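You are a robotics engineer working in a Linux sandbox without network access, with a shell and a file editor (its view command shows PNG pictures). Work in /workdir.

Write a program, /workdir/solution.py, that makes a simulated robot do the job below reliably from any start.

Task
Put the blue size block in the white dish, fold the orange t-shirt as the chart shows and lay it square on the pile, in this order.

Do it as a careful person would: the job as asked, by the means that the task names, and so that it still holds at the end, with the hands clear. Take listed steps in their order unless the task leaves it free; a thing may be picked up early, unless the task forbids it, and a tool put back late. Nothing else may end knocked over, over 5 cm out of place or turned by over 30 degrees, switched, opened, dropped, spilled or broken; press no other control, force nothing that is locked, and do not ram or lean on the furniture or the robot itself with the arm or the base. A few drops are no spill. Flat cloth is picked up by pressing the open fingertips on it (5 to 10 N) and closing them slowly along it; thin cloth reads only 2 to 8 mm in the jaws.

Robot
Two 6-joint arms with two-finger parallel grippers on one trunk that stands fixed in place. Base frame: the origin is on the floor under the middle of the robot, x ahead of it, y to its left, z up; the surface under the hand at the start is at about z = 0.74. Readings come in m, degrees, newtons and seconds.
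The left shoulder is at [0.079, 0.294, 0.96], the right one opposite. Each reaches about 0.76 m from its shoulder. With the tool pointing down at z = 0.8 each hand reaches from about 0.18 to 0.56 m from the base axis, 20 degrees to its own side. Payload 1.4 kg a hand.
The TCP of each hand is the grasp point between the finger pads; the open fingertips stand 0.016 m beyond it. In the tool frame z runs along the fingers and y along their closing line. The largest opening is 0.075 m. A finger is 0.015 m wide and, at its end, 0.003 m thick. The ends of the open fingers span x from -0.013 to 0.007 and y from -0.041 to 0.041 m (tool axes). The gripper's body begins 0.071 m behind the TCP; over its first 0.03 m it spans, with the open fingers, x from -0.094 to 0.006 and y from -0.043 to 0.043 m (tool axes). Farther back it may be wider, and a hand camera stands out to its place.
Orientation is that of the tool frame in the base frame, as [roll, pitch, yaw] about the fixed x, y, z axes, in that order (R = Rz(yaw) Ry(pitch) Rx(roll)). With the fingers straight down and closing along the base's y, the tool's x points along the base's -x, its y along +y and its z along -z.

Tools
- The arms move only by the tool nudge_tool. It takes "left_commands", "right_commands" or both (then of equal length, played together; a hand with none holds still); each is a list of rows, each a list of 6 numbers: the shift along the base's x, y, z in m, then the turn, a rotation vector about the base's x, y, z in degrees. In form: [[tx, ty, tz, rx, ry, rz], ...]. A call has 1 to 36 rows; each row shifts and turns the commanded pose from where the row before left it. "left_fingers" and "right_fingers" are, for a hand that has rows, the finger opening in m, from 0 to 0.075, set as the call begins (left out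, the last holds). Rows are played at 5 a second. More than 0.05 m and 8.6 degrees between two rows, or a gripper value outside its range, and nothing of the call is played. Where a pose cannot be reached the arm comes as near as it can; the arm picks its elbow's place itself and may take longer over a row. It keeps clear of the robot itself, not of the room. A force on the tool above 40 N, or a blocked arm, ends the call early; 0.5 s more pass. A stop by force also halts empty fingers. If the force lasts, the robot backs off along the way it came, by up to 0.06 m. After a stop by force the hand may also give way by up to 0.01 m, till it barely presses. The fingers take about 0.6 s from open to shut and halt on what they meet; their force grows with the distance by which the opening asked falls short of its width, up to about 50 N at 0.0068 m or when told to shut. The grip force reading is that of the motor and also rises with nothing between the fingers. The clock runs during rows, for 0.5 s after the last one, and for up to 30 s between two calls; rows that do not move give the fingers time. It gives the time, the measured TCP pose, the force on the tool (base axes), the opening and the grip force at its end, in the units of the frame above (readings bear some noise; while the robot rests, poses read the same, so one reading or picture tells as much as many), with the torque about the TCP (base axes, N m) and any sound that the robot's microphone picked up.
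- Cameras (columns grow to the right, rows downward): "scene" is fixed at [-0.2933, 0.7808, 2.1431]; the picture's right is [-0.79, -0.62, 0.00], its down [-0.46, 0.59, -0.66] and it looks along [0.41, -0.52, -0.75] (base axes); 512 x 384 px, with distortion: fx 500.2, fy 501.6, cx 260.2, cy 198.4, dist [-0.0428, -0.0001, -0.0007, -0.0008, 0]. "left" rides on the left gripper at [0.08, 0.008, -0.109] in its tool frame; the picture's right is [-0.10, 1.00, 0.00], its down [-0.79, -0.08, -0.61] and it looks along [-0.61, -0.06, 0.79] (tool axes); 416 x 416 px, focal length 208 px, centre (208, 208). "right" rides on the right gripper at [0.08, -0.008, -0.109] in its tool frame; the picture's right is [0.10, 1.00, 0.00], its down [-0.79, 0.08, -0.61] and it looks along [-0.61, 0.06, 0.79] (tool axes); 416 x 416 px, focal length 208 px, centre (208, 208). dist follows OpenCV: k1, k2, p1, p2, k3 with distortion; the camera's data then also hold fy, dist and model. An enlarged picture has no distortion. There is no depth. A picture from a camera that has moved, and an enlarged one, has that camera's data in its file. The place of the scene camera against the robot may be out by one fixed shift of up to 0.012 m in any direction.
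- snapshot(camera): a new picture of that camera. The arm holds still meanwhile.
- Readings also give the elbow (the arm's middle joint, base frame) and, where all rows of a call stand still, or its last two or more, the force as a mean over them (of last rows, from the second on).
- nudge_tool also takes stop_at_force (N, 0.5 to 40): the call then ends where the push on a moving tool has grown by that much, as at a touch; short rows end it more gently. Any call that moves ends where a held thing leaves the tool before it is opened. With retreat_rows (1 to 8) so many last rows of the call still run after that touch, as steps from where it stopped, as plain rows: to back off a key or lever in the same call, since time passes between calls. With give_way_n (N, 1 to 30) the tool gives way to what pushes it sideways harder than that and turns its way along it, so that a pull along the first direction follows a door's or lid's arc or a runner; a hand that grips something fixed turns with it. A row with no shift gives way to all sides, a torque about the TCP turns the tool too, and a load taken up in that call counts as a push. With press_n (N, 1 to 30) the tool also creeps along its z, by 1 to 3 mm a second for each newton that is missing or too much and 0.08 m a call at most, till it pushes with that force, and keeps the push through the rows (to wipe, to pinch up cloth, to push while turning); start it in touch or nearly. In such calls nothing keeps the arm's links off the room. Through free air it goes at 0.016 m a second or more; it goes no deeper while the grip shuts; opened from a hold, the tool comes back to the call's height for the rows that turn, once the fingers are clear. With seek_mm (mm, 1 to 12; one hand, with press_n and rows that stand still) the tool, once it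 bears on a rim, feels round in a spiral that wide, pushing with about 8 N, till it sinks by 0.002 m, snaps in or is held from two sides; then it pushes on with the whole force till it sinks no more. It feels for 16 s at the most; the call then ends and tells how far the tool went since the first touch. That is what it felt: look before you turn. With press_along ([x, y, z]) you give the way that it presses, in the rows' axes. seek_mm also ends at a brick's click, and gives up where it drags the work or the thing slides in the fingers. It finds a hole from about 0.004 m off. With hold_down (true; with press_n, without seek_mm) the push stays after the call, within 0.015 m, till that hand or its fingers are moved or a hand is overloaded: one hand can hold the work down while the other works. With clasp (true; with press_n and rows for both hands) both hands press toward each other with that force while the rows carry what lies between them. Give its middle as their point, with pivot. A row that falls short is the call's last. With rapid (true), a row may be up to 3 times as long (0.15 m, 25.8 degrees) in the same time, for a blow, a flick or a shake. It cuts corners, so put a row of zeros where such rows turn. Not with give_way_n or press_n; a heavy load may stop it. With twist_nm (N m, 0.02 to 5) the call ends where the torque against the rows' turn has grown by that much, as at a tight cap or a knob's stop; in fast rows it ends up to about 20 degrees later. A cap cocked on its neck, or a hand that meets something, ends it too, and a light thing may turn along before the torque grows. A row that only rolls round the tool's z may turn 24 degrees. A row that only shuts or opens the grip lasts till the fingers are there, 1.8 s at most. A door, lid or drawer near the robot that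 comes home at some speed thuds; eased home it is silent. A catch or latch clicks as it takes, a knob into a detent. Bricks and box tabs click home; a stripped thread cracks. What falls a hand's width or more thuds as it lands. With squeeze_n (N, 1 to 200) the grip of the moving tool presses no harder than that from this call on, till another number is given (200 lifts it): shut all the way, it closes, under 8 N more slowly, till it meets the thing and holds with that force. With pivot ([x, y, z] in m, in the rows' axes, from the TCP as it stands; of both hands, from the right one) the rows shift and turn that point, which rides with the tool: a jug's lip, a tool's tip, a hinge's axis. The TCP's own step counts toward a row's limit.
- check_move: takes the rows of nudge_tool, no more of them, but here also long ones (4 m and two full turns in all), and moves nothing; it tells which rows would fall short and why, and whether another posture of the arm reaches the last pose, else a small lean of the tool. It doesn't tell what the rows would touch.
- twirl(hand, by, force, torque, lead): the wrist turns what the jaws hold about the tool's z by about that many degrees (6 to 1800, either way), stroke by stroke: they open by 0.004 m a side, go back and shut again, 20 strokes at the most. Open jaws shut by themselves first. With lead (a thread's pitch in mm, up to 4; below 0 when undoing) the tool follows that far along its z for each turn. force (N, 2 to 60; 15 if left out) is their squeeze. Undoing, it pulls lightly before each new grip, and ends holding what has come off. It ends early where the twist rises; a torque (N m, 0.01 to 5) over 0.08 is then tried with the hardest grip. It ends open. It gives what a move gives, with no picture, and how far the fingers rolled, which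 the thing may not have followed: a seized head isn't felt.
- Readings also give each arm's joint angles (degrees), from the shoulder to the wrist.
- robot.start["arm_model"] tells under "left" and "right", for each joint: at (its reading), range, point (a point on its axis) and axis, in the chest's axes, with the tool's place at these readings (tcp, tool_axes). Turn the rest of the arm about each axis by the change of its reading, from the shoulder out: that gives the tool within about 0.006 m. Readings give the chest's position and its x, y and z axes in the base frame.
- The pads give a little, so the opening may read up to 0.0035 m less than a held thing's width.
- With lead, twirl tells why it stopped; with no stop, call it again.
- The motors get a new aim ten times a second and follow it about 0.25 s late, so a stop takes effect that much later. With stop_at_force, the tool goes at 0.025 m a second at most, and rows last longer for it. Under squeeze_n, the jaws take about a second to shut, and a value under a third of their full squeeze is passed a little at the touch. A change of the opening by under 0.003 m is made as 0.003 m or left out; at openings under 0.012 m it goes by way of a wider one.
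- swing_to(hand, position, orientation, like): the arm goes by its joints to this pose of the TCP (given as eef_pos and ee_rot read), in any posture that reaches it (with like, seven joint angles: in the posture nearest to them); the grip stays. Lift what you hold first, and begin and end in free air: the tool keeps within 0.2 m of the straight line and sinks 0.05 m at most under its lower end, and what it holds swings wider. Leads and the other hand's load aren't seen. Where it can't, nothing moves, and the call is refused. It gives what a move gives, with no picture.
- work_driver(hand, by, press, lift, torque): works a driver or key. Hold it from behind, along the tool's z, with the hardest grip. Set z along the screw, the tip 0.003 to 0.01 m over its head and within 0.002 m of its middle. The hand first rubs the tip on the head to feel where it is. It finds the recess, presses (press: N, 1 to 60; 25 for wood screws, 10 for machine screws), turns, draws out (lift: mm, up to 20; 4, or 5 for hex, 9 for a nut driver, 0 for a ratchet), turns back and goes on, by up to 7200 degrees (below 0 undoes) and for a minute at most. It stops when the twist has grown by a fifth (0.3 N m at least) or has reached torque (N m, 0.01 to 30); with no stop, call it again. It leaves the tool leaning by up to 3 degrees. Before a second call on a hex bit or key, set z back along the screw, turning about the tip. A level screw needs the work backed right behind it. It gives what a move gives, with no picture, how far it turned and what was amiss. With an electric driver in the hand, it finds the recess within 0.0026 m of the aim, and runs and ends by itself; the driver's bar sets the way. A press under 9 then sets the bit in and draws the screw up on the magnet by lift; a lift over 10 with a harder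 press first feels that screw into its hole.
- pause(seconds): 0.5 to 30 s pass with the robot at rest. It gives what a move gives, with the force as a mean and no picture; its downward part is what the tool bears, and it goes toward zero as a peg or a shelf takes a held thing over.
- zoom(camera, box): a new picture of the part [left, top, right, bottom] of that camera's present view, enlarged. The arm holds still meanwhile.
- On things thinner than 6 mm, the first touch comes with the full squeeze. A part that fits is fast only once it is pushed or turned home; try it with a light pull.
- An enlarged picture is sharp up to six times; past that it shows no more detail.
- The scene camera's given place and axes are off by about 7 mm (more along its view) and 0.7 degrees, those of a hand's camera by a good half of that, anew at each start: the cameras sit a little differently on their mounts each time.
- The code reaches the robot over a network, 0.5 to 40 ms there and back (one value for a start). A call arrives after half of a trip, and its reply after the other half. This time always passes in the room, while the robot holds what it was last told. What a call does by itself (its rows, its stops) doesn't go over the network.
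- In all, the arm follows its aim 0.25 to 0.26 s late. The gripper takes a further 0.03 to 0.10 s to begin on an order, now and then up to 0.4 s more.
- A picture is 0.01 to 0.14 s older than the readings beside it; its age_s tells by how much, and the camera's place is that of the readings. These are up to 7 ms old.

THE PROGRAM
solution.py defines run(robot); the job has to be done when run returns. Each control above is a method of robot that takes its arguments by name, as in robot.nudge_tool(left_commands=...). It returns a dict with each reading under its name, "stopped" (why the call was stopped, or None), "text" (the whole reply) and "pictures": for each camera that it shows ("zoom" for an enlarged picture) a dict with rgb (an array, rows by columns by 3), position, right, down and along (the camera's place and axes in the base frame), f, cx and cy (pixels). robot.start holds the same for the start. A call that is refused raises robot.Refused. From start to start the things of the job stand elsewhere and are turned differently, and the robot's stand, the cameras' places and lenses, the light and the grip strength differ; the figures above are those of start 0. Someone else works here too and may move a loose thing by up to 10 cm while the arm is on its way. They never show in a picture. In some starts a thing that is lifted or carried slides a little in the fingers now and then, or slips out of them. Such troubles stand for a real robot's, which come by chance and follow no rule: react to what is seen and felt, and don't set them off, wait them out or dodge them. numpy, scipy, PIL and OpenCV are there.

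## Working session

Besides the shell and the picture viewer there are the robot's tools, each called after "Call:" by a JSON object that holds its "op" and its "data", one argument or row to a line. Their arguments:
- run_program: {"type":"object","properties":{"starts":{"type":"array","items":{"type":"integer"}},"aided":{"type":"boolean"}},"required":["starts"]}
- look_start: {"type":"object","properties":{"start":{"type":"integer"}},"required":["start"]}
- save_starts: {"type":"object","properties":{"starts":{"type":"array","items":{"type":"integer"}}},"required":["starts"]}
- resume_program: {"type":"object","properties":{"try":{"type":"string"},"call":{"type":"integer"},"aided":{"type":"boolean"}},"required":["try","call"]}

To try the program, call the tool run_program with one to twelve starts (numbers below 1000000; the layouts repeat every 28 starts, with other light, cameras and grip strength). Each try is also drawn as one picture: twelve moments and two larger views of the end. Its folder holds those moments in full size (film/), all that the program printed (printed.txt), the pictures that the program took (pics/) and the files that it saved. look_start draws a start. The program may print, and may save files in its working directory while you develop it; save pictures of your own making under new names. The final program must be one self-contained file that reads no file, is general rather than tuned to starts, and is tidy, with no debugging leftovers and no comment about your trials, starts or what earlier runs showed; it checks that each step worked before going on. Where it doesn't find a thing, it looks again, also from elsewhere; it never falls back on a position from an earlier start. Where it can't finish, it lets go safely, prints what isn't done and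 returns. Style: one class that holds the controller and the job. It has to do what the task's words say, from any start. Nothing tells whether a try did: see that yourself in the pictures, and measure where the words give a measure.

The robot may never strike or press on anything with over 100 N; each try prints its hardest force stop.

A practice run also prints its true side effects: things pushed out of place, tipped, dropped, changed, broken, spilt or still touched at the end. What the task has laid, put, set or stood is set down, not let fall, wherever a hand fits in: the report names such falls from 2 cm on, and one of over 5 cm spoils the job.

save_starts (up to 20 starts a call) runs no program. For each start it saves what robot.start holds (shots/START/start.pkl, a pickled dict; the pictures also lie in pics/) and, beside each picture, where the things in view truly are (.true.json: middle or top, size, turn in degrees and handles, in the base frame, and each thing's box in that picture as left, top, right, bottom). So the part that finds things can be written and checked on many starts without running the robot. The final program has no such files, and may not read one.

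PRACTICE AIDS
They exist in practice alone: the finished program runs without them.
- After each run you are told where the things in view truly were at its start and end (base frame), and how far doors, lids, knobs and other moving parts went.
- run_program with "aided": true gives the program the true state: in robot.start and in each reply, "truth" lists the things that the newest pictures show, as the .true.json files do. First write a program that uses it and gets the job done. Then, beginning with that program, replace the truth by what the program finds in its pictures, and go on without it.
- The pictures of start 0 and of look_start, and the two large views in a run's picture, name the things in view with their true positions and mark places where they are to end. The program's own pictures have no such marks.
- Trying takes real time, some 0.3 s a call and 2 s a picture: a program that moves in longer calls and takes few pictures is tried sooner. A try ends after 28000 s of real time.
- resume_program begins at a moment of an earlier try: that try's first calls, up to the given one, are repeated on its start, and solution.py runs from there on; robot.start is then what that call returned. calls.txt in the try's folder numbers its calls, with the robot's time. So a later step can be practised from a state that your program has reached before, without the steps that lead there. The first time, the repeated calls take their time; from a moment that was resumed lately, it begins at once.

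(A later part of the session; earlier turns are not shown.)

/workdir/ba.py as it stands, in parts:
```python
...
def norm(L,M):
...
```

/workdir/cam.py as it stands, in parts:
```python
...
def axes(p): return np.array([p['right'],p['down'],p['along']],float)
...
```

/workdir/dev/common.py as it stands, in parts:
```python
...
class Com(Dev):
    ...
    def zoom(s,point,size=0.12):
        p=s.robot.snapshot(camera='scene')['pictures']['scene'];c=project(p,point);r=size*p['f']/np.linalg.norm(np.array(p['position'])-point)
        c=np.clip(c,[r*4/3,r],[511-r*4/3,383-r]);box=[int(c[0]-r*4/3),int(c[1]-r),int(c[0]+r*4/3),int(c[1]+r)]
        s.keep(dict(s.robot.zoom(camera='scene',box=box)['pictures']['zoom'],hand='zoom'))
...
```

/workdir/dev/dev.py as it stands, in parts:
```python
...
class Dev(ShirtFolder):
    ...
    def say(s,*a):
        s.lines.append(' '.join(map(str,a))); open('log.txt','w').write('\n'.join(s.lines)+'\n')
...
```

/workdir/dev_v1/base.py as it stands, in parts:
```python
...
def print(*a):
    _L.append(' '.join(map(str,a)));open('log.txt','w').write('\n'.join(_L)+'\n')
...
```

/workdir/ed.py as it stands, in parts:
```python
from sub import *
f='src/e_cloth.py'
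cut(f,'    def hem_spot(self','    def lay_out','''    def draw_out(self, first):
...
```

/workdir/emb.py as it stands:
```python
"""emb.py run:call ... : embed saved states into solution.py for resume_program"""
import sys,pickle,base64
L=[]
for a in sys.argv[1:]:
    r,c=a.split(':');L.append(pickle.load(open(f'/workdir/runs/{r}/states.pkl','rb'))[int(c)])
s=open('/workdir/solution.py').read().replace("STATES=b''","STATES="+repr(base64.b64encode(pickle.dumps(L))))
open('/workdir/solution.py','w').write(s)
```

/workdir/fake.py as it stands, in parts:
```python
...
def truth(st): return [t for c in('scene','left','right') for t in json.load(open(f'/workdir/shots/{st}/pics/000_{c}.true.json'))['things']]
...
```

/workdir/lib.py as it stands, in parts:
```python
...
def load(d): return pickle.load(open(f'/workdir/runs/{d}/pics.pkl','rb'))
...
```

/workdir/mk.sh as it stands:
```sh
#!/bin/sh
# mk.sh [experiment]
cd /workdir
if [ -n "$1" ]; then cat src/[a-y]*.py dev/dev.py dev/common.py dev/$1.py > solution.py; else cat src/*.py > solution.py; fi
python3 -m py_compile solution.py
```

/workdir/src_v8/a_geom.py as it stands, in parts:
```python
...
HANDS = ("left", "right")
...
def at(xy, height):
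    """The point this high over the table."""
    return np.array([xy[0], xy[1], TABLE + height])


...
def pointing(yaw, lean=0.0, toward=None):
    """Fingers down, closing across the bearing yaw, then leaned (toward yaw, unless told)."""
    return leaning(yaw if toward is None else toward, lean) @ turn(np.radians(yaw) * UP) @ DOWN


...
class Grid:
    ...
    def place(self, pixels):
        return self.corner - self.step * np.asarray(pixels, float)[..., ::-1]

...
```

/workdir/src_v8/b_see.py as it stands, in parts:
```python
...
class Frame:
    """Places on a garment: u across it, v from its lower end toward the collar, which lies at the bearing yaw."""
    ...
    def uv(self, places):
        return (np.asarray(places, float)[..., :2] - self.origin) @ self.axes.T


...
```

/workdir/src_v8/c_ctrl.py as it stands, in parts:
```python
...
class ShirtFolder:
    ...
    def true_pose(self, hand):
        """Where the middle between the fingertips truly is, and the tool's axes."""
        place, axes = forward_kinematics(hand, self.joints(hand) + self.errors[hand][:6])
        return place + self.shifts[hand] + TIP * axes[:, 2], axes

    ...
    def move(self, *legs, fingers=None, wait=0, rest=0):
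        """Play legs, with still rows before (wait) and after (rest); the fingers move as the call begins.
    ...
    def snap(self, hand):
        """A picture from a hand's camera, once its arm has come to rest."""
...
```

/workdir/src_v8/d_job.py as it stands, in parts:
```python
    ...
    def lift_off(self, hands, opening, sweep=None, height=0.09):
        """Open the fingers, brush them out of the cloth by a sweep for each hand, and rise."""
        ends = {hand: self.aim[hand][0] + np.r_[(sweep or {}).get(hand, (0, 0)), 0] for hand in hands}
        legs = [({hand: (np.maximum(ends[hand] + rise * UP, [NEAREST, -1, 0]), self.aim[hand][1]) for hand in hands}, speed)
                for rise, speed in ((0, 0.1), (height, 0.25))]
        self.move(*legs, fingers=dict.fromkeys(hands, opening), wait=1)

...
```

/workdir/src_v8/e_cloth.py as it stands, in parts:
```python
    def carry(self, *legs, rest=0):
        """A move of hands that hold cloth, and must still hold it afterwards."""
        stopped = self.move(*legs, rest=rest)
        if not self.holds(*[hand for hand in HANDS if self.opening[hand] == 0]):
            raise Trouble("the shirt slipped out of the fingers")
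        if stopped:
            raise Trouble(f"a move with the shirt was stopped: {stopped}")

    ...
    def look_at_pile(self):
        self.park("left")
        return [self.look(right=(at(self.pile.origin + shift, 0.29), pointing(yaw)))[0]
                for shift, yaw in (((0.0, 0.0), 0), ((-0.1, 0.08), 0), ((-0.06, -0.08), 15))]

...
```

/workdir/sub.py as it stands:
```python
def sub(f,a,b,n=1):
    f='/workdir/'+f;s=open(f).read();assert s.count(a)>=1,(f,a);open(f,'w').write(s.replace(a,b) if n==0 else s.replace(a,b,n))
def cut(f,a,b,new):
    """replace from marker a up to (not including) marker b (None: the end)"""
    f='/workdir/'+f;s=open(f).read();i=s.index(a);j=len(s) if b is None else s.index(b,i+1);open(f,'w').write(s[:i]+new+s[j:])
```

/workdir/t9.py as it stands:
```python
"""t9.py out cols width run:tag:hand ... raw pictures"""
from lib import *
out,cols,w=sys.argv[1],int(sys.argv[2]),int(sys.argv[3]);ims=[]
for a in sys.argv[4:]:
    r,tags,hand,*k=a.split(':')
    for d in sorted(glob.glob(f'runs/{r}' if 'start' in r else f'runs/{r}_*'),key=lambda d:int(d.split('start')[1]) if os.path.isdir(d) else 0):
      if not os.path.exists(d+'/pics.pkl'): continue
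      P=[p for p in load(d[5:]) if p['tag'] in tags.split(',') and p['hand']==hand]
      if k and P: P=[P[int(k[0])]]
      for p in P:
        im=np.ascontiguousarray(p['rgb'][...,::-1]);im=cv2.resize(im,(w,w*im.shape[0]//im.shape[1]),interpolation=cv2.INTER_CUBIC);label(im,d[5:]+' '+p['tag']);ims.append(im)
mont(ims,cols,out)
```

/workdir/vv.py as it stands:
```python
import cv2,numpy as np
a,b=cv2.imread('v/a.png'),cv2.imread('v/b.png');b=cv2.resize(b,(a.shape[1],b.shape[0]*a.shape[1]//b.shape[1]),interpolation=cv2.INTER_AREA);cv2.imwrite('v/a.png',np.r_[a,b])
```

View /workdir/v/a.png

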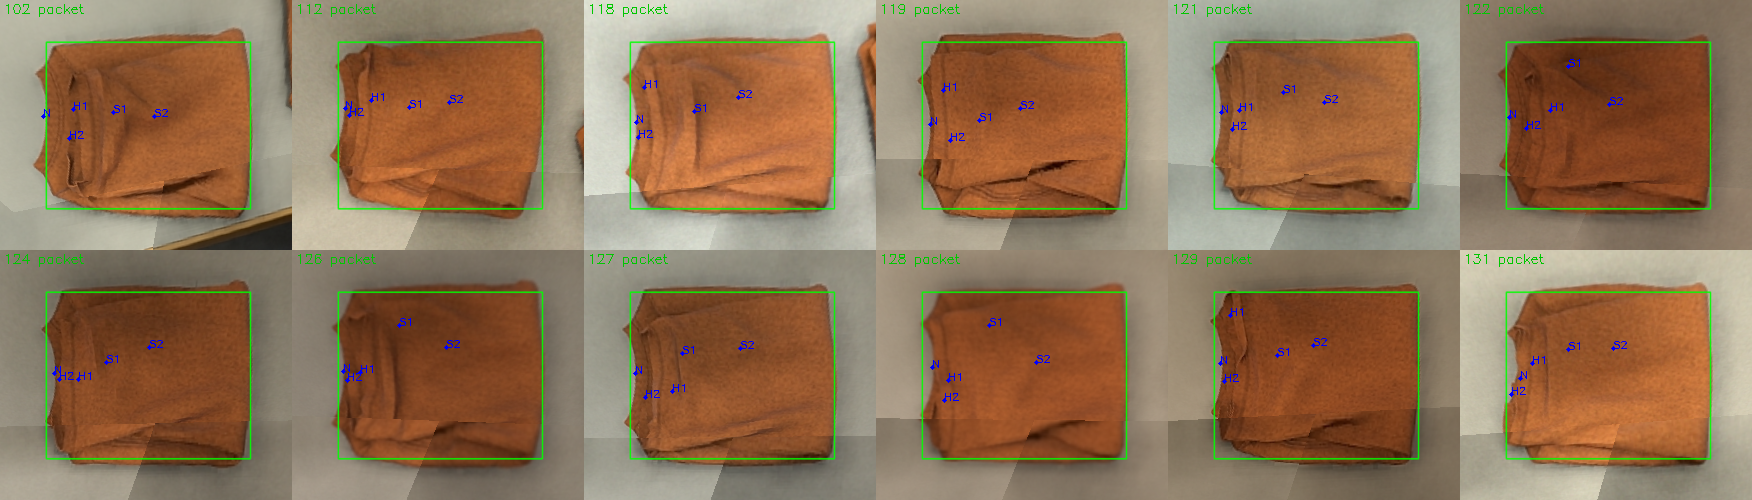

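```bash
cd /workdir && cat > dev/e24.py <<'E'

class Exp(Com):
    def look_now(s,name):
        s.tag=name;s.zoom(at(s.pile.origin-0.03*s.pile.axes[1],0.06),0.15)
        t=s.robot.truth['orange t-shirt'];mm=lambda a:(np.array(a)*1000).round().astype(int).tolist()
        s.say('NOW',name,'mid',mm(s.pile.uv(t['centre'])),'N',mm(s.pile.uv(t['neck'])),mm(t['neck'][2]),'corners',mm(s.pile.uv(np.array(t['corners']))),'top',t['top_z'],'hands',[mm(s.pile.uv(s.true_pose(h)[0])) for h in HANDS])
    def go(s):
        length,across=0.25,{'left':0.081,'right':-0.078}
        goal=Frame(s.pile.place([-0.001, 0.008 - length / 2]), s.pile.yaw)
        last = {"left": pointing(goal.yaw + 50), "right": pointing(goal.yaw + 80, 25)}
        def over_pile(v, height):
            return {hand: (at(goal.place([-across[hand], v]), height), last[hand]) for hand in HANDS}, 0.1
        s.look_now('hang')
        s.carry(over_pile(0.275, 0.24), over_pile(0.21, 0.2), over_pile(0.155, 0.155), over_pile(0.1, 0.1),over_pile(0.053, 0.066))
        s.look_now('laid')
        for h in HANDS: s.snap(h)
        s.move(fingers=dict.fromkeys(HANDS,0.02));s.look_now('open')
        for h in HANDS: s.snap(h)
        s.move((over_pile(0.013,0.066)));s.look_now('swept')
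        for h in HANDS: s.snap(h)
        s.move((over_pile(0.013,0.156)));s.look_now('up')
        for h in HANDS: s.snap(h)
E
./mk.sh e24 && python3 emb.py 039_start127:163
```

```text
(no output)
```

Call:
{"op": "resume_program", "data": {
  "try": "039_start127",
  "call": 163,
  "aided": true
}}

```text
start 127: the program ran to its end; ended at 298 s after 23 calls; force stops 0; side effects: none; picture: runs/040_start127/film.png
truly, at the start (base frame, m): blue size block middle [0.344, -0.218, 0.791], turned -73.0 degrees; white dish top [0.6, -0.28, 0.744], turned -90.0 degrees; orange t-shirt middle [0.347, 0.112, 0.762], its own corners (two of the hem, then the upper outer ends) [[0.3, 0.11, 0.746], [0.318, 0.116, 0.741], [0.389, 0.044, 0.741], [0.26, 0.232, 0.744]], the middle of its top edge [0.423, 0.159, 0.742], 21% lying open; folded orange t-shirt middle [0.378, -0.214, 0.771], turned -77.0 degrees; folded orange t-shirt middle [0.389, -0.201, 0.75], turned -80.0 degrees; white dish middle [0.6, -0.28, 0.751], turned -90.0 degrees
truly, at the end (base frame, m): blue size block middle [0.603, -0.278, 0.754], turned -91.0 degrees; white dish top [0.6, -0.28, 0.744], turned -90.0 degrees; orange t-shirt middle [0.351, -0.226, 0.794], its own corners (two of the hem, then the upper outer ends) [[0.426, -0.19, 0.79], [0.457, -0.287, 0.787], [0.375, -0.193, 0.807], [0.418, -0.163, 0.789]], the middle of its top edge [0.49, -0.217, 0.783], 30% lying open; folded orange t-shirt middle [0.378, -0.214, 0.771], turned -77.0 degrees; folded orange t-shirt middle [0.389, -0.201, 0.75], turned -80.0 degrees; white dish middle [0.6, -0.28, 0.751], turned -90.0 degrees
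```

```bash
cd /workdir; grep NOW runs/040_start127/log.txt; python3 t9.py v/a.png 5 380 040:hang,laid,open,swept,up:zoom 040:laid,open,swept,up:right 040:laid:left 040:swept:left
```

```text
NOW hang mid [-7, 162] N [0, 192] 807 corners [[-69, 111], [88, 150], [77, 182], [-96, 186]] top 1.068 hands [[-80, 172], [69, 168]]
NOW laid mid [-3, 7] N [11, 137] 764 corners [[-92, -76], [101, -69], [104, 125], [-92, 138]] top 0.848 hands [[-78, -58], [75, -63]]
NOW open mid [-3, 8] N [11, 137] 763 corners [[-93, -79], [96, -78], [103, 126], [-92, 138]] top 0.846 hands [[-81, -59], [75, -65]]
NOW swept mid [-1, -17] N [16, 121] 782 corners [[-91, -108], [96, -115], [115, 94], [-96, 112]] top 0.841 hands [[-83, -100], [75, -102]]
NOW up mid [5, -27] N [25, 111] 783 corners [[-97, -117], [104, -143], [116, 86], [-89, 108]] top 0.816 hands [[-81, -101], [73, -106]]
```

View /workdir/v/a.png

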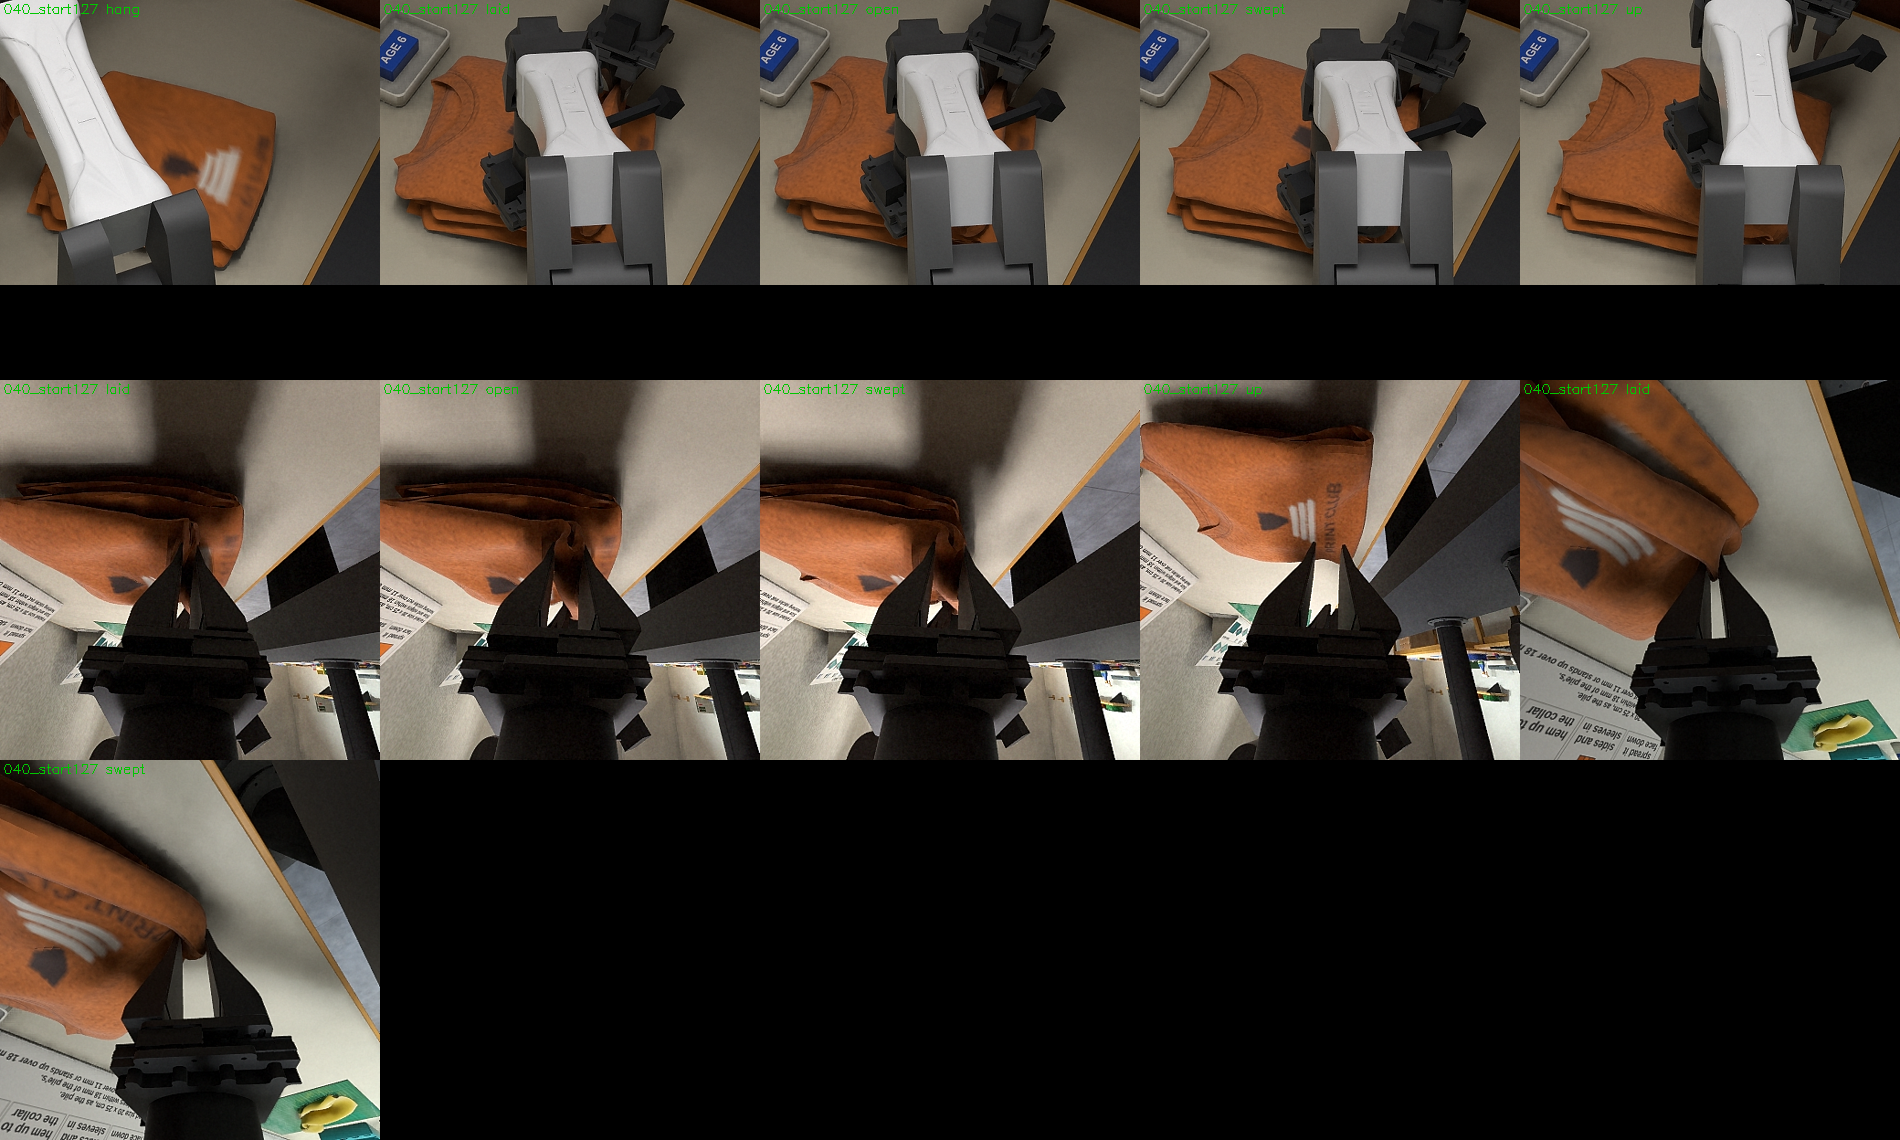

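```bash
cd /workdir && cat > dev/e24.py <<'E'

class Exp(Com):
    def look_now(s,name):
        s.tag=name;s.zoom(at(s.pile.origin-0.03*s.pile.axes[1],0.06),0.15)
        t=s.robot.truth['orange t-shirt'];mm=lambda a:(np.array(a)*1000).round().astype(int).tolist()
        s.say('NOW',name,'mid',mm(s.pile.uv(t['centre'])),'N',mm(s.pile.uv(t['neck'])),mm(t['neck'][2]),'corners',mm(s.pile.uv(np.array(t['corners']))),'top',t['top_z'],'hands',[mm(s.pile.uv(s.true_pose(h)[0])) for h in HANDS])
        print(s.lines[-1])
    def go(s):
        length,across=0.25,{'left':0.081,'right':-0.078}
        goal=Frame(s.pile.place([-0.001, -0.002 - length / 2]), s.pile.yaw)
        last = {"left": pointing(goal.yaw + 50), "right": pointing(goal.yaw + 80, 25)}
        def over_pile(v, height):
            return {hand: (at(goal.place([-across[hand], v]), height), last[hand]) for hand in HANDS}, 0.1
        s.carry(over_pile(0.275, 0.24), over_pile(0.21, 0.2), over_pile(0.155, 0.155), over_pile(0.1, 0.1),over_pile(0.053, 0.066))
        s.look_now('laid')
        s.move(fingers=dict.fromkeys(HANDS,0.05),rest=2);s.look_now('open')
        for h in HANDS: s.snap(h)
        s.move((over_pile(0.043,0.156)));s.look_now('up')
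        s.tag='x';s.look_at_pile()
E
./mk.sh e24 && python3 emb.py 039_start127:163
```

```text
(no output)
```

Call:
{"op": "resume_program", "data": {
  "try": "039_start127",
  "call": 163,
  "aided": true
}}

```text
start 127: the program ran to its end; ended at 302 s after 19 calls; force stops 0; side effects: none; picture: runs/041_start127/film.png
truly, at the start (base frame, m): blue size block middle [0.344, -0.218, 0.791], turned -73.0 degrees; white dish top [0.6, -0.28, 0.744], turned -90.0 degrees; orange t-shirt middle [0.347, 0.112, 0.762], its own corners (two of the hem, then the upper outer ends) [[0.3, 0.11, 0.746], [0.318, 0.116, 0.741], [0.389, 0.044, 0.741], [0.26, 0.232, 0.744]], the middle of its top edge [0.423, 0.159, 0.742], 21% lying open; folded orange t-shirt middle [0.378, -0.214, 0.771], turned -77.0 degrees; folded orange t-shirt middle [0.389, -0.201, 0.75], turned -80.0 degrees; white dish middle [0.6, -0.28, 0.751], turned -90.0 degrees
truly, at the end (base frame, m): blue size block middle [0.603, -0.278, 0.754], turned -91.0 degrees; white dish top [0.6, -0.28, 0.744], turned -90.0 degrees; orange t-shirt middle [0.371, -0.215, 0.798], its own corners (two of the hem, then the upper outer ends) [[0.432, -0.184, 0.786], [0.477, -0.267, 0.785], [0.396, -0.182, 0.814], [0.422, -0.151, 0.791]], the middle of its top edge [0.507, -0.199, 0.772], 28% lying open; folded orange t-shirt middle [0.378, -0.214, 0.771], turned -77.0 degrees; folded orange t-shirt middle [0.389, -0.201, 0.75], turned -80.0 degrees; yellow cloth middle [0.429, 0.612, 0.756], its own corners [[0.508, 0.696, 0.743], [0.492, 0.656, 0.743], [0.341, 0.541, 0.743], [0.352, 0.701, 0.743]], 39% lying open; white dish middle [0.6, -0.28, 0.751], turned -90.0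 degrees
NOW laid mid [-2, -2] N [11, 132] 773 corners [[-84, -89], [101, -80], [105, 115], [-92, 127]] top 0.848 hands [[-78, -67], [74, -74]]
NOW open mid [-1, -3] N [11, 132] 772 corners [[-89, -91], [100, -91], [105, 117], [-93, 129]] top 0.839 hands [[-83, -73], [75, -75]]
NOW up mid [-2, -5] N [11, 132] 772 corners [[-90, -95], [96, -104], [104, 118], [-93, 129]] top 0.829 hands [[-83, -82], [74, -85]]
```

```bash
cd /workdir; python3 t9.py v/a.png 5 380 041:open:left 041:open:right 041:done:right
```

```text
(no output)
```

View /workdir/v/a.png

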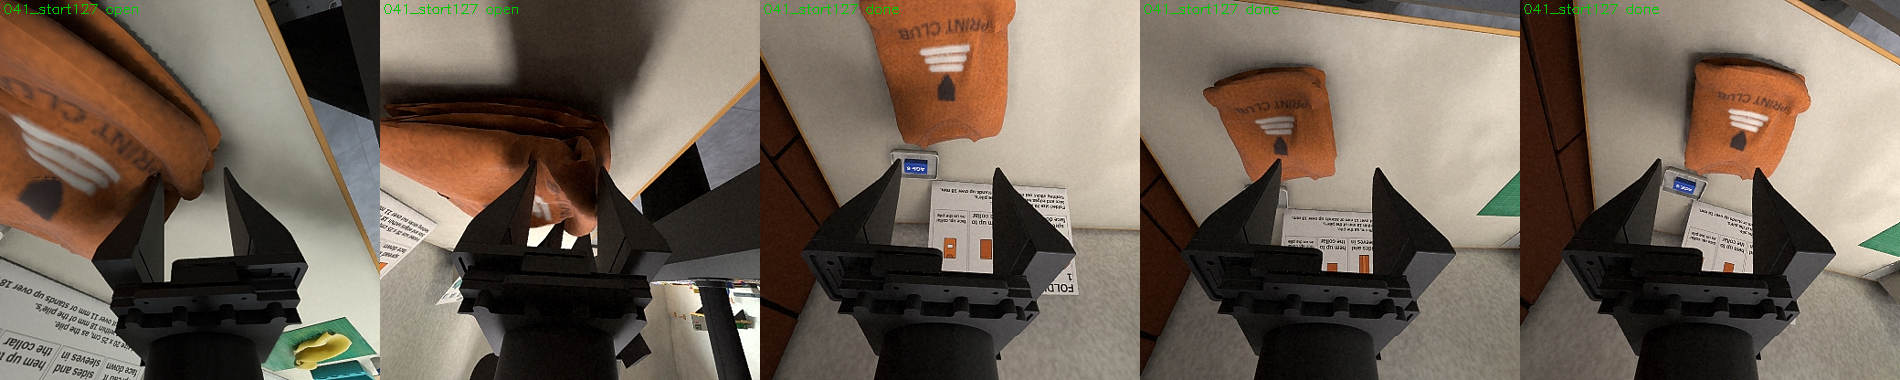

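```bash
cd /workdir && python3 - <<'E'
from sub import *
sub('dev/e24.py',"""        s.look_now('laid')
        s.move(fingers=dict.fromkeys(HANDS,0.05),rest=2);s.look_now('open')
        for h in HANDS: s.snap(h)
        s.move((over_pile(0.043,0.156)));s.look_now('up')
""","""        s.move(over_pile(0.05,0.082),fingers=dict.fromkeys(HANDS,0.035),wait=2);s.look_now('open')
        for h in HANDS: s.snap(h)
        s.move(over_pile(0.025,0.082));s.look_now('half')
        for h in HANDS: s.snap(h)
        s.move(over_pile(0.0,0.082));s.look_now('swept')
        for h in HANDS: s.snap(h)
        s.move((over_pile(0.0,0.156)));s.look_now('up')
""")
E
./mk.sh e24 && python3 emb.py 039_start127:163
```

```text
(no output)
```

Call:
{"op": "resume_program", "data": {
  "try": "039_start127",
  "call": 163,
  "aided": true
}}

```text
start 127: the program ran to its end; ended at 311 s after 29 calls; force stops 0; side effects: none; picture: runs/042_start127/film.png
truly, at the start (base frame, m): blue size block middle [0.344, -0.218, 0.791], turned -73.0 degrees; white dish top [0.6, -0.28, 0.744], turned -90.0 degrees; orange t-shirt middle [0.347, 0.112, 0.762], its own corners (two of the hem, then the upper outer ends) [[0.3, 0.11, 0.746], [0.318, 0.116, 0.741], [0.389, 0.044, 0.741], [0.26, 0.232, 0.744]], the middle of its top edge [0.423, 0.159, 0.742], 21% lying open; folded orange t-shirt middle [0.378, -0.214, 0.771], turned -77.0 degrees; folded orange t-shirt middle [0.389, -0.201, 0.75], turned -80.0 degrees; white dish middle [0.6, -0.28, 0.751], turned -90.0 degrees
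truly, at the end (base frame, m): blue size block middle [0.603, -0.278, 0.754], turned -91.0 degrees; white dish top [0.6, -0.28, 0.744], turned -90.0 degrees; orange t-shirt middle [0.37, -0.215, 0.798], its own corners (two of the hem, then the upper outer ends) [[0.431, -0.186, 0.785], [0.48, -0.268, 0.787], [0.399, -0.186, 0.815], [0.422, -0.152, 0.791]], the middle of its top edge [0.507, -0.202, 0.772], 29% lying open; folded orange t-shirt middle [0.378, -0.214, 0.771], turned -77.0 degrees; folded orange t-shirt middle [0.389, -0.201, 0.75], turned -80.0 degrees; yellow cloth middle [0.429, 0.612, 0.756], its own corners [[0.508, 0.696, 0.743], [0.492, 0.656, 0.743], [0.341, 0.541, 0.743], [0.352, 0.701, 0.743]], 39% lying open; white dish middle [0.6, -0.28, 0.751], turned -90.0 degrees
NOW open mid [-2, -4] N [14, 131] 772 corners [[-90, -97], [96, -93], [107, 116], [-90, 130]] top 0.839 hands [[-85, -74], [75, -79]]
NOW half mid [-2, -6] N [14, 131] 772 corners [[-92, -99], [95, -109], [113, 109], [-90, 130]] top 0.825 hands [[-81, -100], [76, -100]]
NOW swept mid [-2, -6] N [14, 131] 772 corners [[-92, -106], [95, -110], [113, 109], [-90, 130]] top 0.825 hands [[-81, -125], [75, -127]]
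NOW up mid [-2, -6] N [14, 131] 772 corners [[-92, -104], [95, -110], [113, 109], [-90, 130]] top 0.825 hands [[-83, -123], [74, -129]]
```

```bash
cd /workdir; python3 t9.py v/a.png 5 380 042:open,half,swept:left 042:done:right:1 042:done:right:2 042:open,half,swept:right 042:up:zoom
```

```text
(no output)
```

View /workdir/v/a.png

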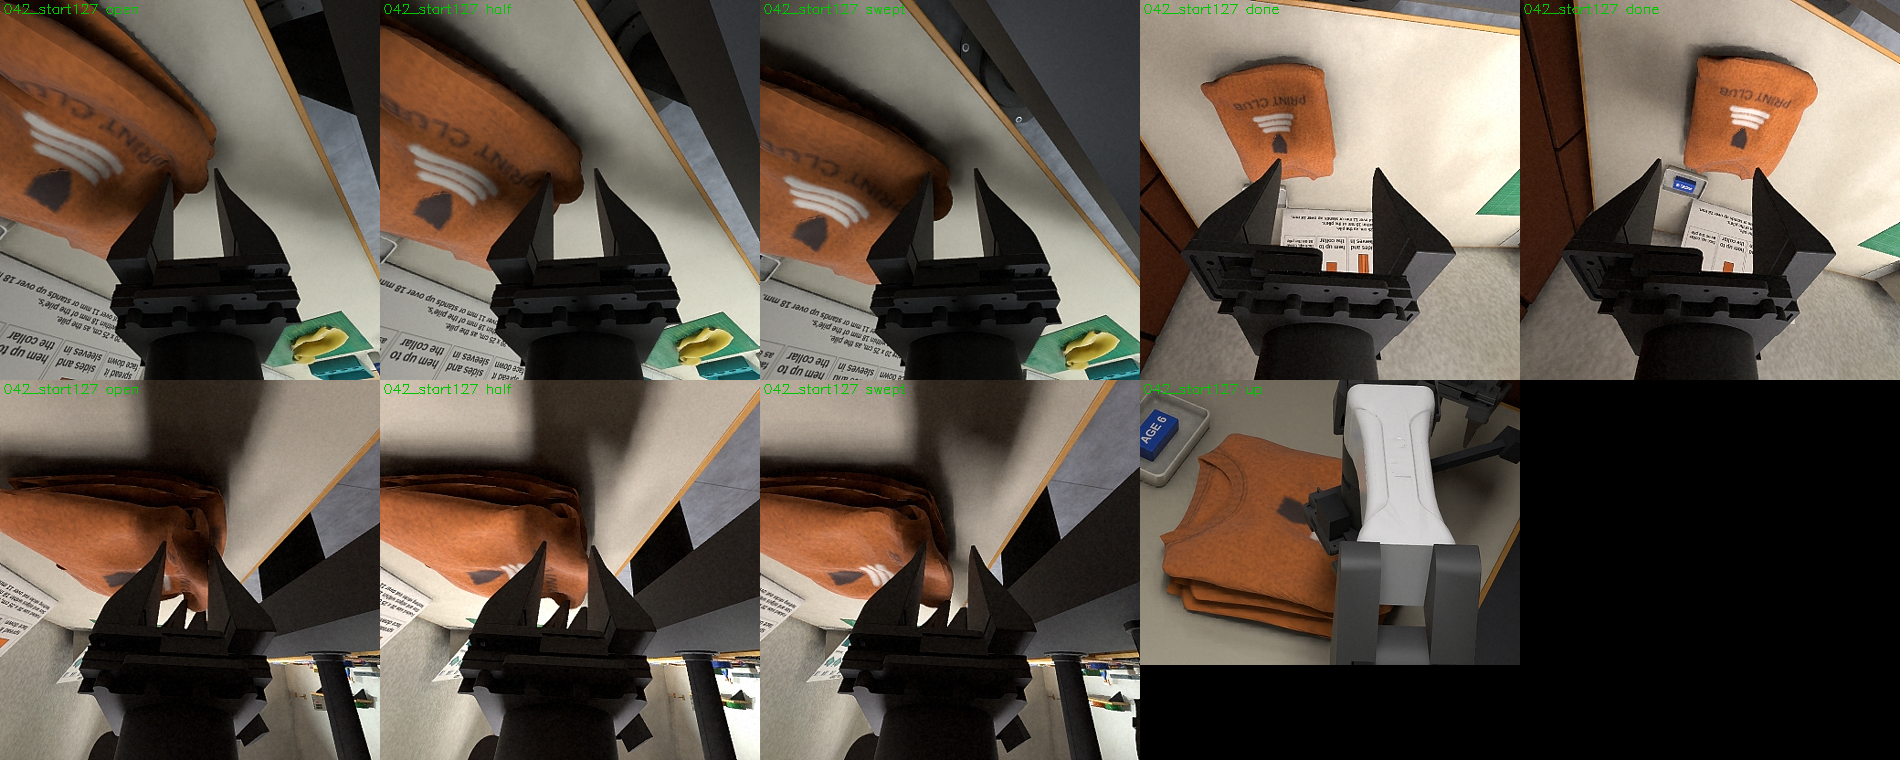

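```bash
cd /workdir && python3 - <<'E'
from sub import *
cut('dev/e24.py',"        s.move(over_pile(0.05,0.082)","        s.tag='x'","""        s.carry(over_pile(0.035,0.062));s.look_now('pulled')
        for h in HANDS: s.snap(h)
        s.move(over_pile(0.032,0.076),fingers=dict.fromkeys(HANDS,0.03),wait=1);s.look_now('open')
        for h in HANDS: s.snap(h)
        s.move(over_pile(-0.01,0.076),over_pile(-0.01,0.156));s.look_now('up')
""")
sub('dev/e24.py',"-0.002 - length","0.016 - length")
E
cat sub.py; tail -n 12 dev/e24.py; ./mk.sh e24 && python3 emb.py 039_start127:163
```

```text
def sub(f,a,b,n=1):
    f='/workdir/'+f;s=open(f).read();assert s.count(a)>=1,(f,a);open(f,'w').write(s.replace(a,b) if n==0 else s.replace(a,b,n))
def cut(f,a,b,new):
    """replace from marker a up to (not including) marker b (None: the end)"""
    f='/workdir/'+f;s=open(f).read();i=s.index(a);j=len(s) if b is None else s.index(b,i+1);open(f,'w').write(s[:i]+new+s[j:])
        length,across=0.25,{'left':0.081,'right':-0.078}
        goal=Frame(s.pile.place([-0.001, 0.016 - length / 2]), s.pile.yaw)
        last = {"left": pointing(goal.yaw + 50), "right": pointing(goal.yaw + 80, 25)}
        def over_pile(v, height):
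            return {hand: (at(goal.place([-across[hand], v]), height), last[hand]) for hand in HANDS}, 0.1
        s.carry(over_pile(0.275, 0.24), over_pile(0.21, 0.2), over_pile(0.155, 0.155), over_pile(0.1, 0.1),over_pile(0.053, 0.066))
        s.carry(over_pile(0.035,0.062));s.look_now('pulled')
        for h in HANDS: s.snap(h)
        s.move(over_pile(0.032,0.076),fingers=dict.fromkeys(HANDS,0.03),wait=1);s.look_now('open')
        for h in HANDS: s.snap(h)
        s.move(over_pile(-0.01,0.076),over_pile(-0.01,0.156));s.look_now('up')
        s.tag='x';s.look_at_pile()
```

Call:
{"op": "resume_program", "data": {
  "try": "039_start127",
  "call": 163,
  "aided": true
}}

```text
start 127: the program ran to its end; ended at 308 s after 23 calls; force stops 0; side effects: none; picture: runs/043_start127/film.png
truly, at the start (base frame, m): blue size block middle [0.344, -0.218, 0.791], turned -73.0 degrees; white dish top [0.6, -0.28, 0.744], turned -90.0 degrees; orange t-shirt middle [0.347, 0.112, 0.762], its own corners (two of the hem, then the upper outer ends) [[0.3, 0.11, 0.746], [0.318, 0.116, 0.741], [0.389, 0.044, 0.741], [0.26, 0.232, 0.744]], the middle of its top edge [0.423, 0.159, 0.742], 21% lying open; folded orange t-shirt middle [0.378, -0.214, 0.771], turned -77.0 degrees; folded orange t-shirt middle [0.389, -0.201, 0.75], turned -80.0 degrees; white dish middle [0.6, -0.28, 0.751], turned -90.0 degrees
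truly, at the end (base frame, m): blue size block middle [0.603, -0.278, 0.754], turned -91.0 degrees; white dish top [0.6, -0.28, 0.744], turned -90.0 degrees; orange t-shirt middle [0.373, -0.215, 0.797], its own corners (two of the hem, then the upper outer ends) [[0.434, -0.187, 0.786], [0.487, -0.268, 0.786], [0.401, -0.183, 0.812], [0.431, -0.153, 0.786]], the middle of its top edge [0.508, -0.201, 0.772], 29% lying open; folded orange t-shirt middle [0.378, -0.214, 0.771], turned -77.0 degrees; folded orange t-shirt middle [0.389, -0.201, 0.75], turned -80.0 degrees; yellow cloth middle [0.429, 0.612, 0.756], its own corners [[0.508, 0.696, 0.743], [0.492, 0.656, 0.743], [0.341, 0.541, 0.743], [0.352, 0.701, 0.743]], 39% lying open; white dish middle [0.6, -0.28, 0.751], turned -90.0 degrees
NOW pulled mid [-2, 1] N [16, 134] 771 corners [[-91, -82], [101, -77], [108, 117], [-88, 132]] top 0.843 hands [[-77, -66], [75, -72]]
NOW open mid [-2, 0] N [16, 133] 770 corners [[-89, -91], [97, -91], [109, 119], [-88, 133]] top 0.837 hands [[-85, -75], [74, -79]]
NOW up mid [-1, -3] N [13, 132] 772 corners [[-98, -98], [95, -110], [113, 113], [-90, 129]] top 0.821 hands [[-83, -117], [73, -121]]
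```

```bash
cd /workdir; cat t13.py; python3 t13.py v/b.png 0.0007 4 039_start127 041 042 043; python3 t9.py v/a.png 5 380 043:pulled,open:left 043:pulled,open:right 043:done:right:1; python3 vv.py
```

```text
"""t13.py out step cols run.. : final views in the true pile frame"""
from lib import *
out,step,cols=sys.argv[1],float(sys.argv[2]),int(sys.argv[3]);ims=[]
exec(open('t7.py').read().split('ims=[]')[1].split('for a in')[0])
for r in sys.argv[4:]:
  for d in sorted(glob.glob(f'runs/{r}' if 'start' in r else f'runs/{r}_*'),key=lambda d:int(d.split('start')[1]) if os.path.isdir(d) else 0):
    if not os.path.exists(d+'/pics.pkl'): continue
    A=load(d[5:]);P=[p for p in A if p['tag']=='done' and p['hand']=='right'][-3:]
    if not P: continue
    p=P[-1]['truth']['pile'];F=Frame(p['centre'][:2],wrap(p['yaw']+90,180));g=FG(F,(-.15,.15),(-.16,.17),step);im=mosaic(P,g,0.058)
    poly(im,g,F.place(rectangle((0,0),0,0.215,0.244)));im=np.ascontiguousarray(np.rot90(im,-1));label(im,d[14:]);ims.append(im)
mont(ims,cols,out)
```

View /workdir/v/b.png

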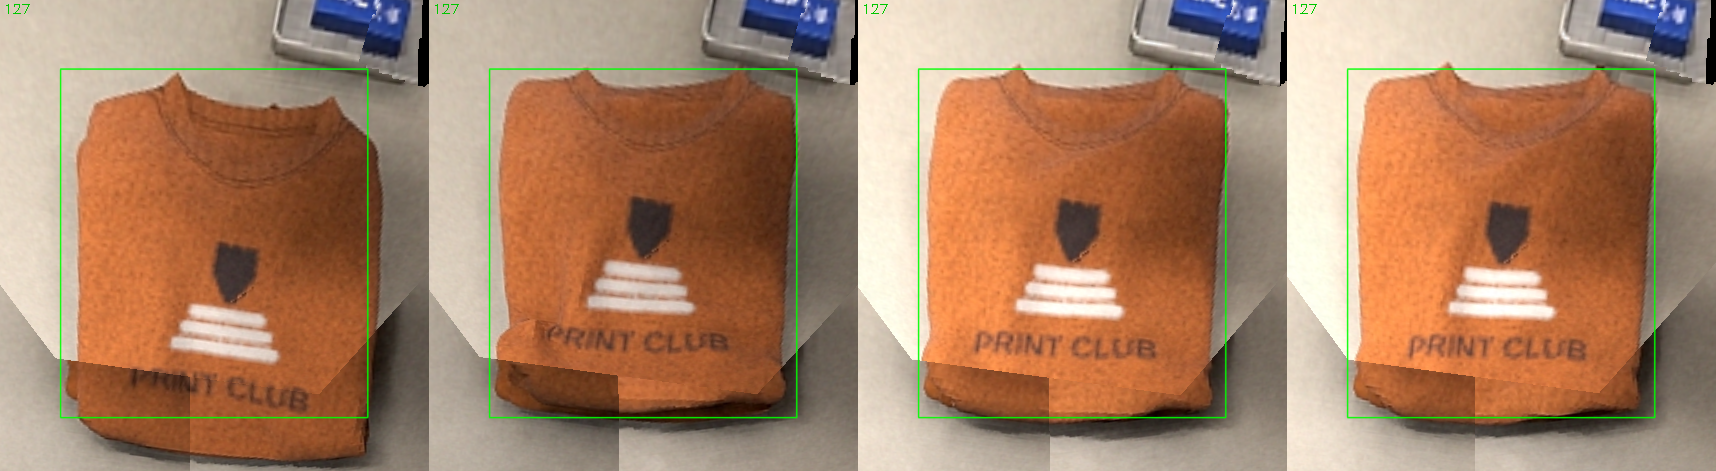

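```bash
cd /workdir; cat vv.py; cat st.py | head -30
```

```text
import cv2,numpy as np
a,b=cv2.imread('v/a.png'),cv2.imread('v/b.png');b=cv2.resize(b,(a.shape[1],b.shape[0]*a.shape[1]//b.shape[1]),interpolation=cv2.INTER_AREA);cv2.imwrite('v/a.png',np.r_[a,b])
"""st.py out run_start:tag ... height map of the packet by plane sweep"""
from lib import *
ims=[]
def heights(P,g,hs):
    def tex(p):
        a=np.log(p['rgb'].astype(np.float32)[...,0]+10);return a
    C=[]
    for h in hs:
        L=layers(P,g,h,tex);ok=~L.mask;a=L.filled(0);a=ndimage.gaussian_filter(a,(0,.6,.6))-ndimage.gaussian_filter(a,(0,2.5,2.5));a=np.tanh(a/0.03)*ndimage.binary_erosion(ok,np.ones((1,11,11)))
        s=0;w=0;B=lambda x:ndimage.gaussian_filter(x,4.5)
        for i in range(len(P)):
            for j in range(i):
                m=(a[i]!=0)&(a[j]!=0);k=B(m*1.);s=s+k*B(a[i]*a[j])/np.sqrt(B(a[i]**2*m)*B(a[j]**2*m)+1e-6);w=w+k
        C.append(s/(w+0.3))
    C=np.array(C);return hs[C.argmax(0)],C.max(0)
for a in sys.argv[2:]:
    d,tag=a.split(':');P=[p for p in load(d) if p['tag']==tag and p['hand']=='right'][-3:];T=P[-1]['truth'];c=T['pile']['centre']
    g=Grid((c[0]-.15,c[0]+.15),(c[1]-.14,c[1]+.14),0.001);H,Q=heights(P,g,np.arange(0.036,0.1,0.002))
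    im=cv2.applyColorMap(((H-0.036)/0.064*255).astype(np.uint8),cv2.COLORMAP_TURBO);im[Q<0.3]=0;poly(im,g,rectangle(c,T['pile']['yaw'],0.215,0.244))
    m=g.fill(rectangle(c,T['pile']['yaw'],0.17,0.2))&(Q>0.3);label(im,f"{d[9:]} {(np.percentile(H[m],[10,50,90,98])*1000+740).round().astype(int)}");ims.append(im)
mont(ims,4,sys.argv[1])
```

```bash
cd /workdir && python3 - <<'E'
from sub import *
sub('src/e_cloth.py',"0.008 - length / 2","0.011 - length / 2")
sub('src/e_cloth.py',"""                   over_pile(0.053, 0.066))
        self.lift_off(HANDS, 0.02, dict.fromkeys(HANDS, -0.04 * goal.axes[1]))
""","""                   over_pile(0.053, 0.066), over_pile(0.035, 0.062), rest=1)
        # The crease stands up between the fingers: they brush it over, too high to drag the rest along.
        self.move(over_pile(0.032, 0.075), fingers=dict.fromkeys(HANDS, 0.03), wait=1)
        self.lift_off(HANDS, 0.03, dict.fromkeys(HANDS, -0.04 * goal.axes[1]))
""")
E
cat yel.py; python3 - <<'E'
from lib import *
for d in sorted(glob.glob('runs/03[3-9]_start*/')):
    if not os.path.exists(d+'states.pkl'): continue
    ST=pickle.load(open(d+'states.pkl','rb'));last=None;out=[]
    for n in sorted(ST):
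        t=ST[n]['truth'].get('yellow cloth')
        if t is None: continue
        c=np.array(t['own_corners']+[t['centre']])
        if last is None: first=c;last=c
        if np.abs(c-last).max()>0.004: out.append((n,ST[n]['state']['tag'],int(np.linalg.norm(c-last,axis=1).max()*1000),int(np.linalg.norm(c-last,axis=1)[4]*1000)));last=c
    if out: print(d[5:-1],'hem_y',round(ST[max(ST)]['state']['hem_y'],3),'ymin',first[:4,1].min(),out)
E
```

```text
from lib import *
seen={}
for d in sorted(glob.glob('runs/03[013]_start*')+glob.glob('runs/029_start*')):
    n=int(d.split('start')[1])%28
    if n in seen: continue
    seen[n]=d[5:]
g=Grid((0.1,0.9),(0.3,0.95),0.004)
def yel(p):
    r,gr,b=colours(p);return excess(np.minimum(r,gr*1.2),b,0.24)*(gr>0.7*r)*(r>0.8*gr)
ims=[]
for n in sorted(seen):
    P,T=survey(seen[n]);ST=pickle.load(open(f'runs/{seen[n]}/states.pkl','rb'));st=ST[max(ST)]['state']
    m=largest_patch(ndimage.binary_opening(plan_view(P,g,0.004,yel)>0.6,iterations=2));q=g.places[m]
    pl=T['pile'];
    print(n,'hem_y %.3f edge %.3f'%(st['hem_y'],st['edge']),'yellow',q.min(0) if len(q) else None,q.max(0) if len(q) else None)
    im=mosaic(P,Grid((0.1,0.9),(-0.45,0.9),0.004));label(im,str(n));ims.append(im)
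mont(ims,4,'v/a.png')
033_start37 hem_y 0.0 ymin 0.563 [(60, 'lay_out', 60, 15), (81, 'smooth', 17, 4)]
033_start41 hem_y 0.01 ymin 0.563 [(61, 'lay_out', 22, 7)]
033_start56 hem_y 0.132 ymin 0.663 [(71, 'lay_out', 24, 7)]
033_start63 hem_y 0.0 ymin 0.563 [(63, 'laid', 31, 8)]
033_start74 hem_y 0.132 ymin 0.663 [(73, 'lay_out', 43, 10), (88, 'smooth', 17, 3), (114, 'flat', 6, 1)]
034_start87 hem_y 0.083 ymin 0.663 [(69, 'lay_out', 27, 7)]
034_start88 hem_y 0.02 ymin 0.563 [(63, 'lay_out', 10, 6)]
034_start95 hem_y 0.042 ymin 0.613 [(63, 'lay_out', 11, 5)]
034_start97 hem_y 0.033 ymin 0.563 [(61, 'lay_out', 20, 9)]
039_start102 hem_y 0.131 ymin 0.663 [(67, 'laid', 10, 6)]
039_start112 hem_y 0.132 ymin 0.663 [(61, 'lay_out', 16, 6)]
039_start119 hem_y 0.02 ymin 0.563 [(65, 'laid', 48, 10), (77, 'smooth', 15, 4)]
039_start121 hem_y 0.02 ymin 0.563 [(63, 'lay_out', 55, 12), (80, 'smooth', 12, 3)]
039_start126 hem_y 0.037 ymin 0.613 [(59, 'lay_out', 36, 8)]
039_start127 hem_y 0.02 ymin 0.563 [(62, 'lay_out', 22, 7)]
039_start131 hem_y 0.02 ymin 0.613 [(68, 'lay_out', 10, 5)]
```

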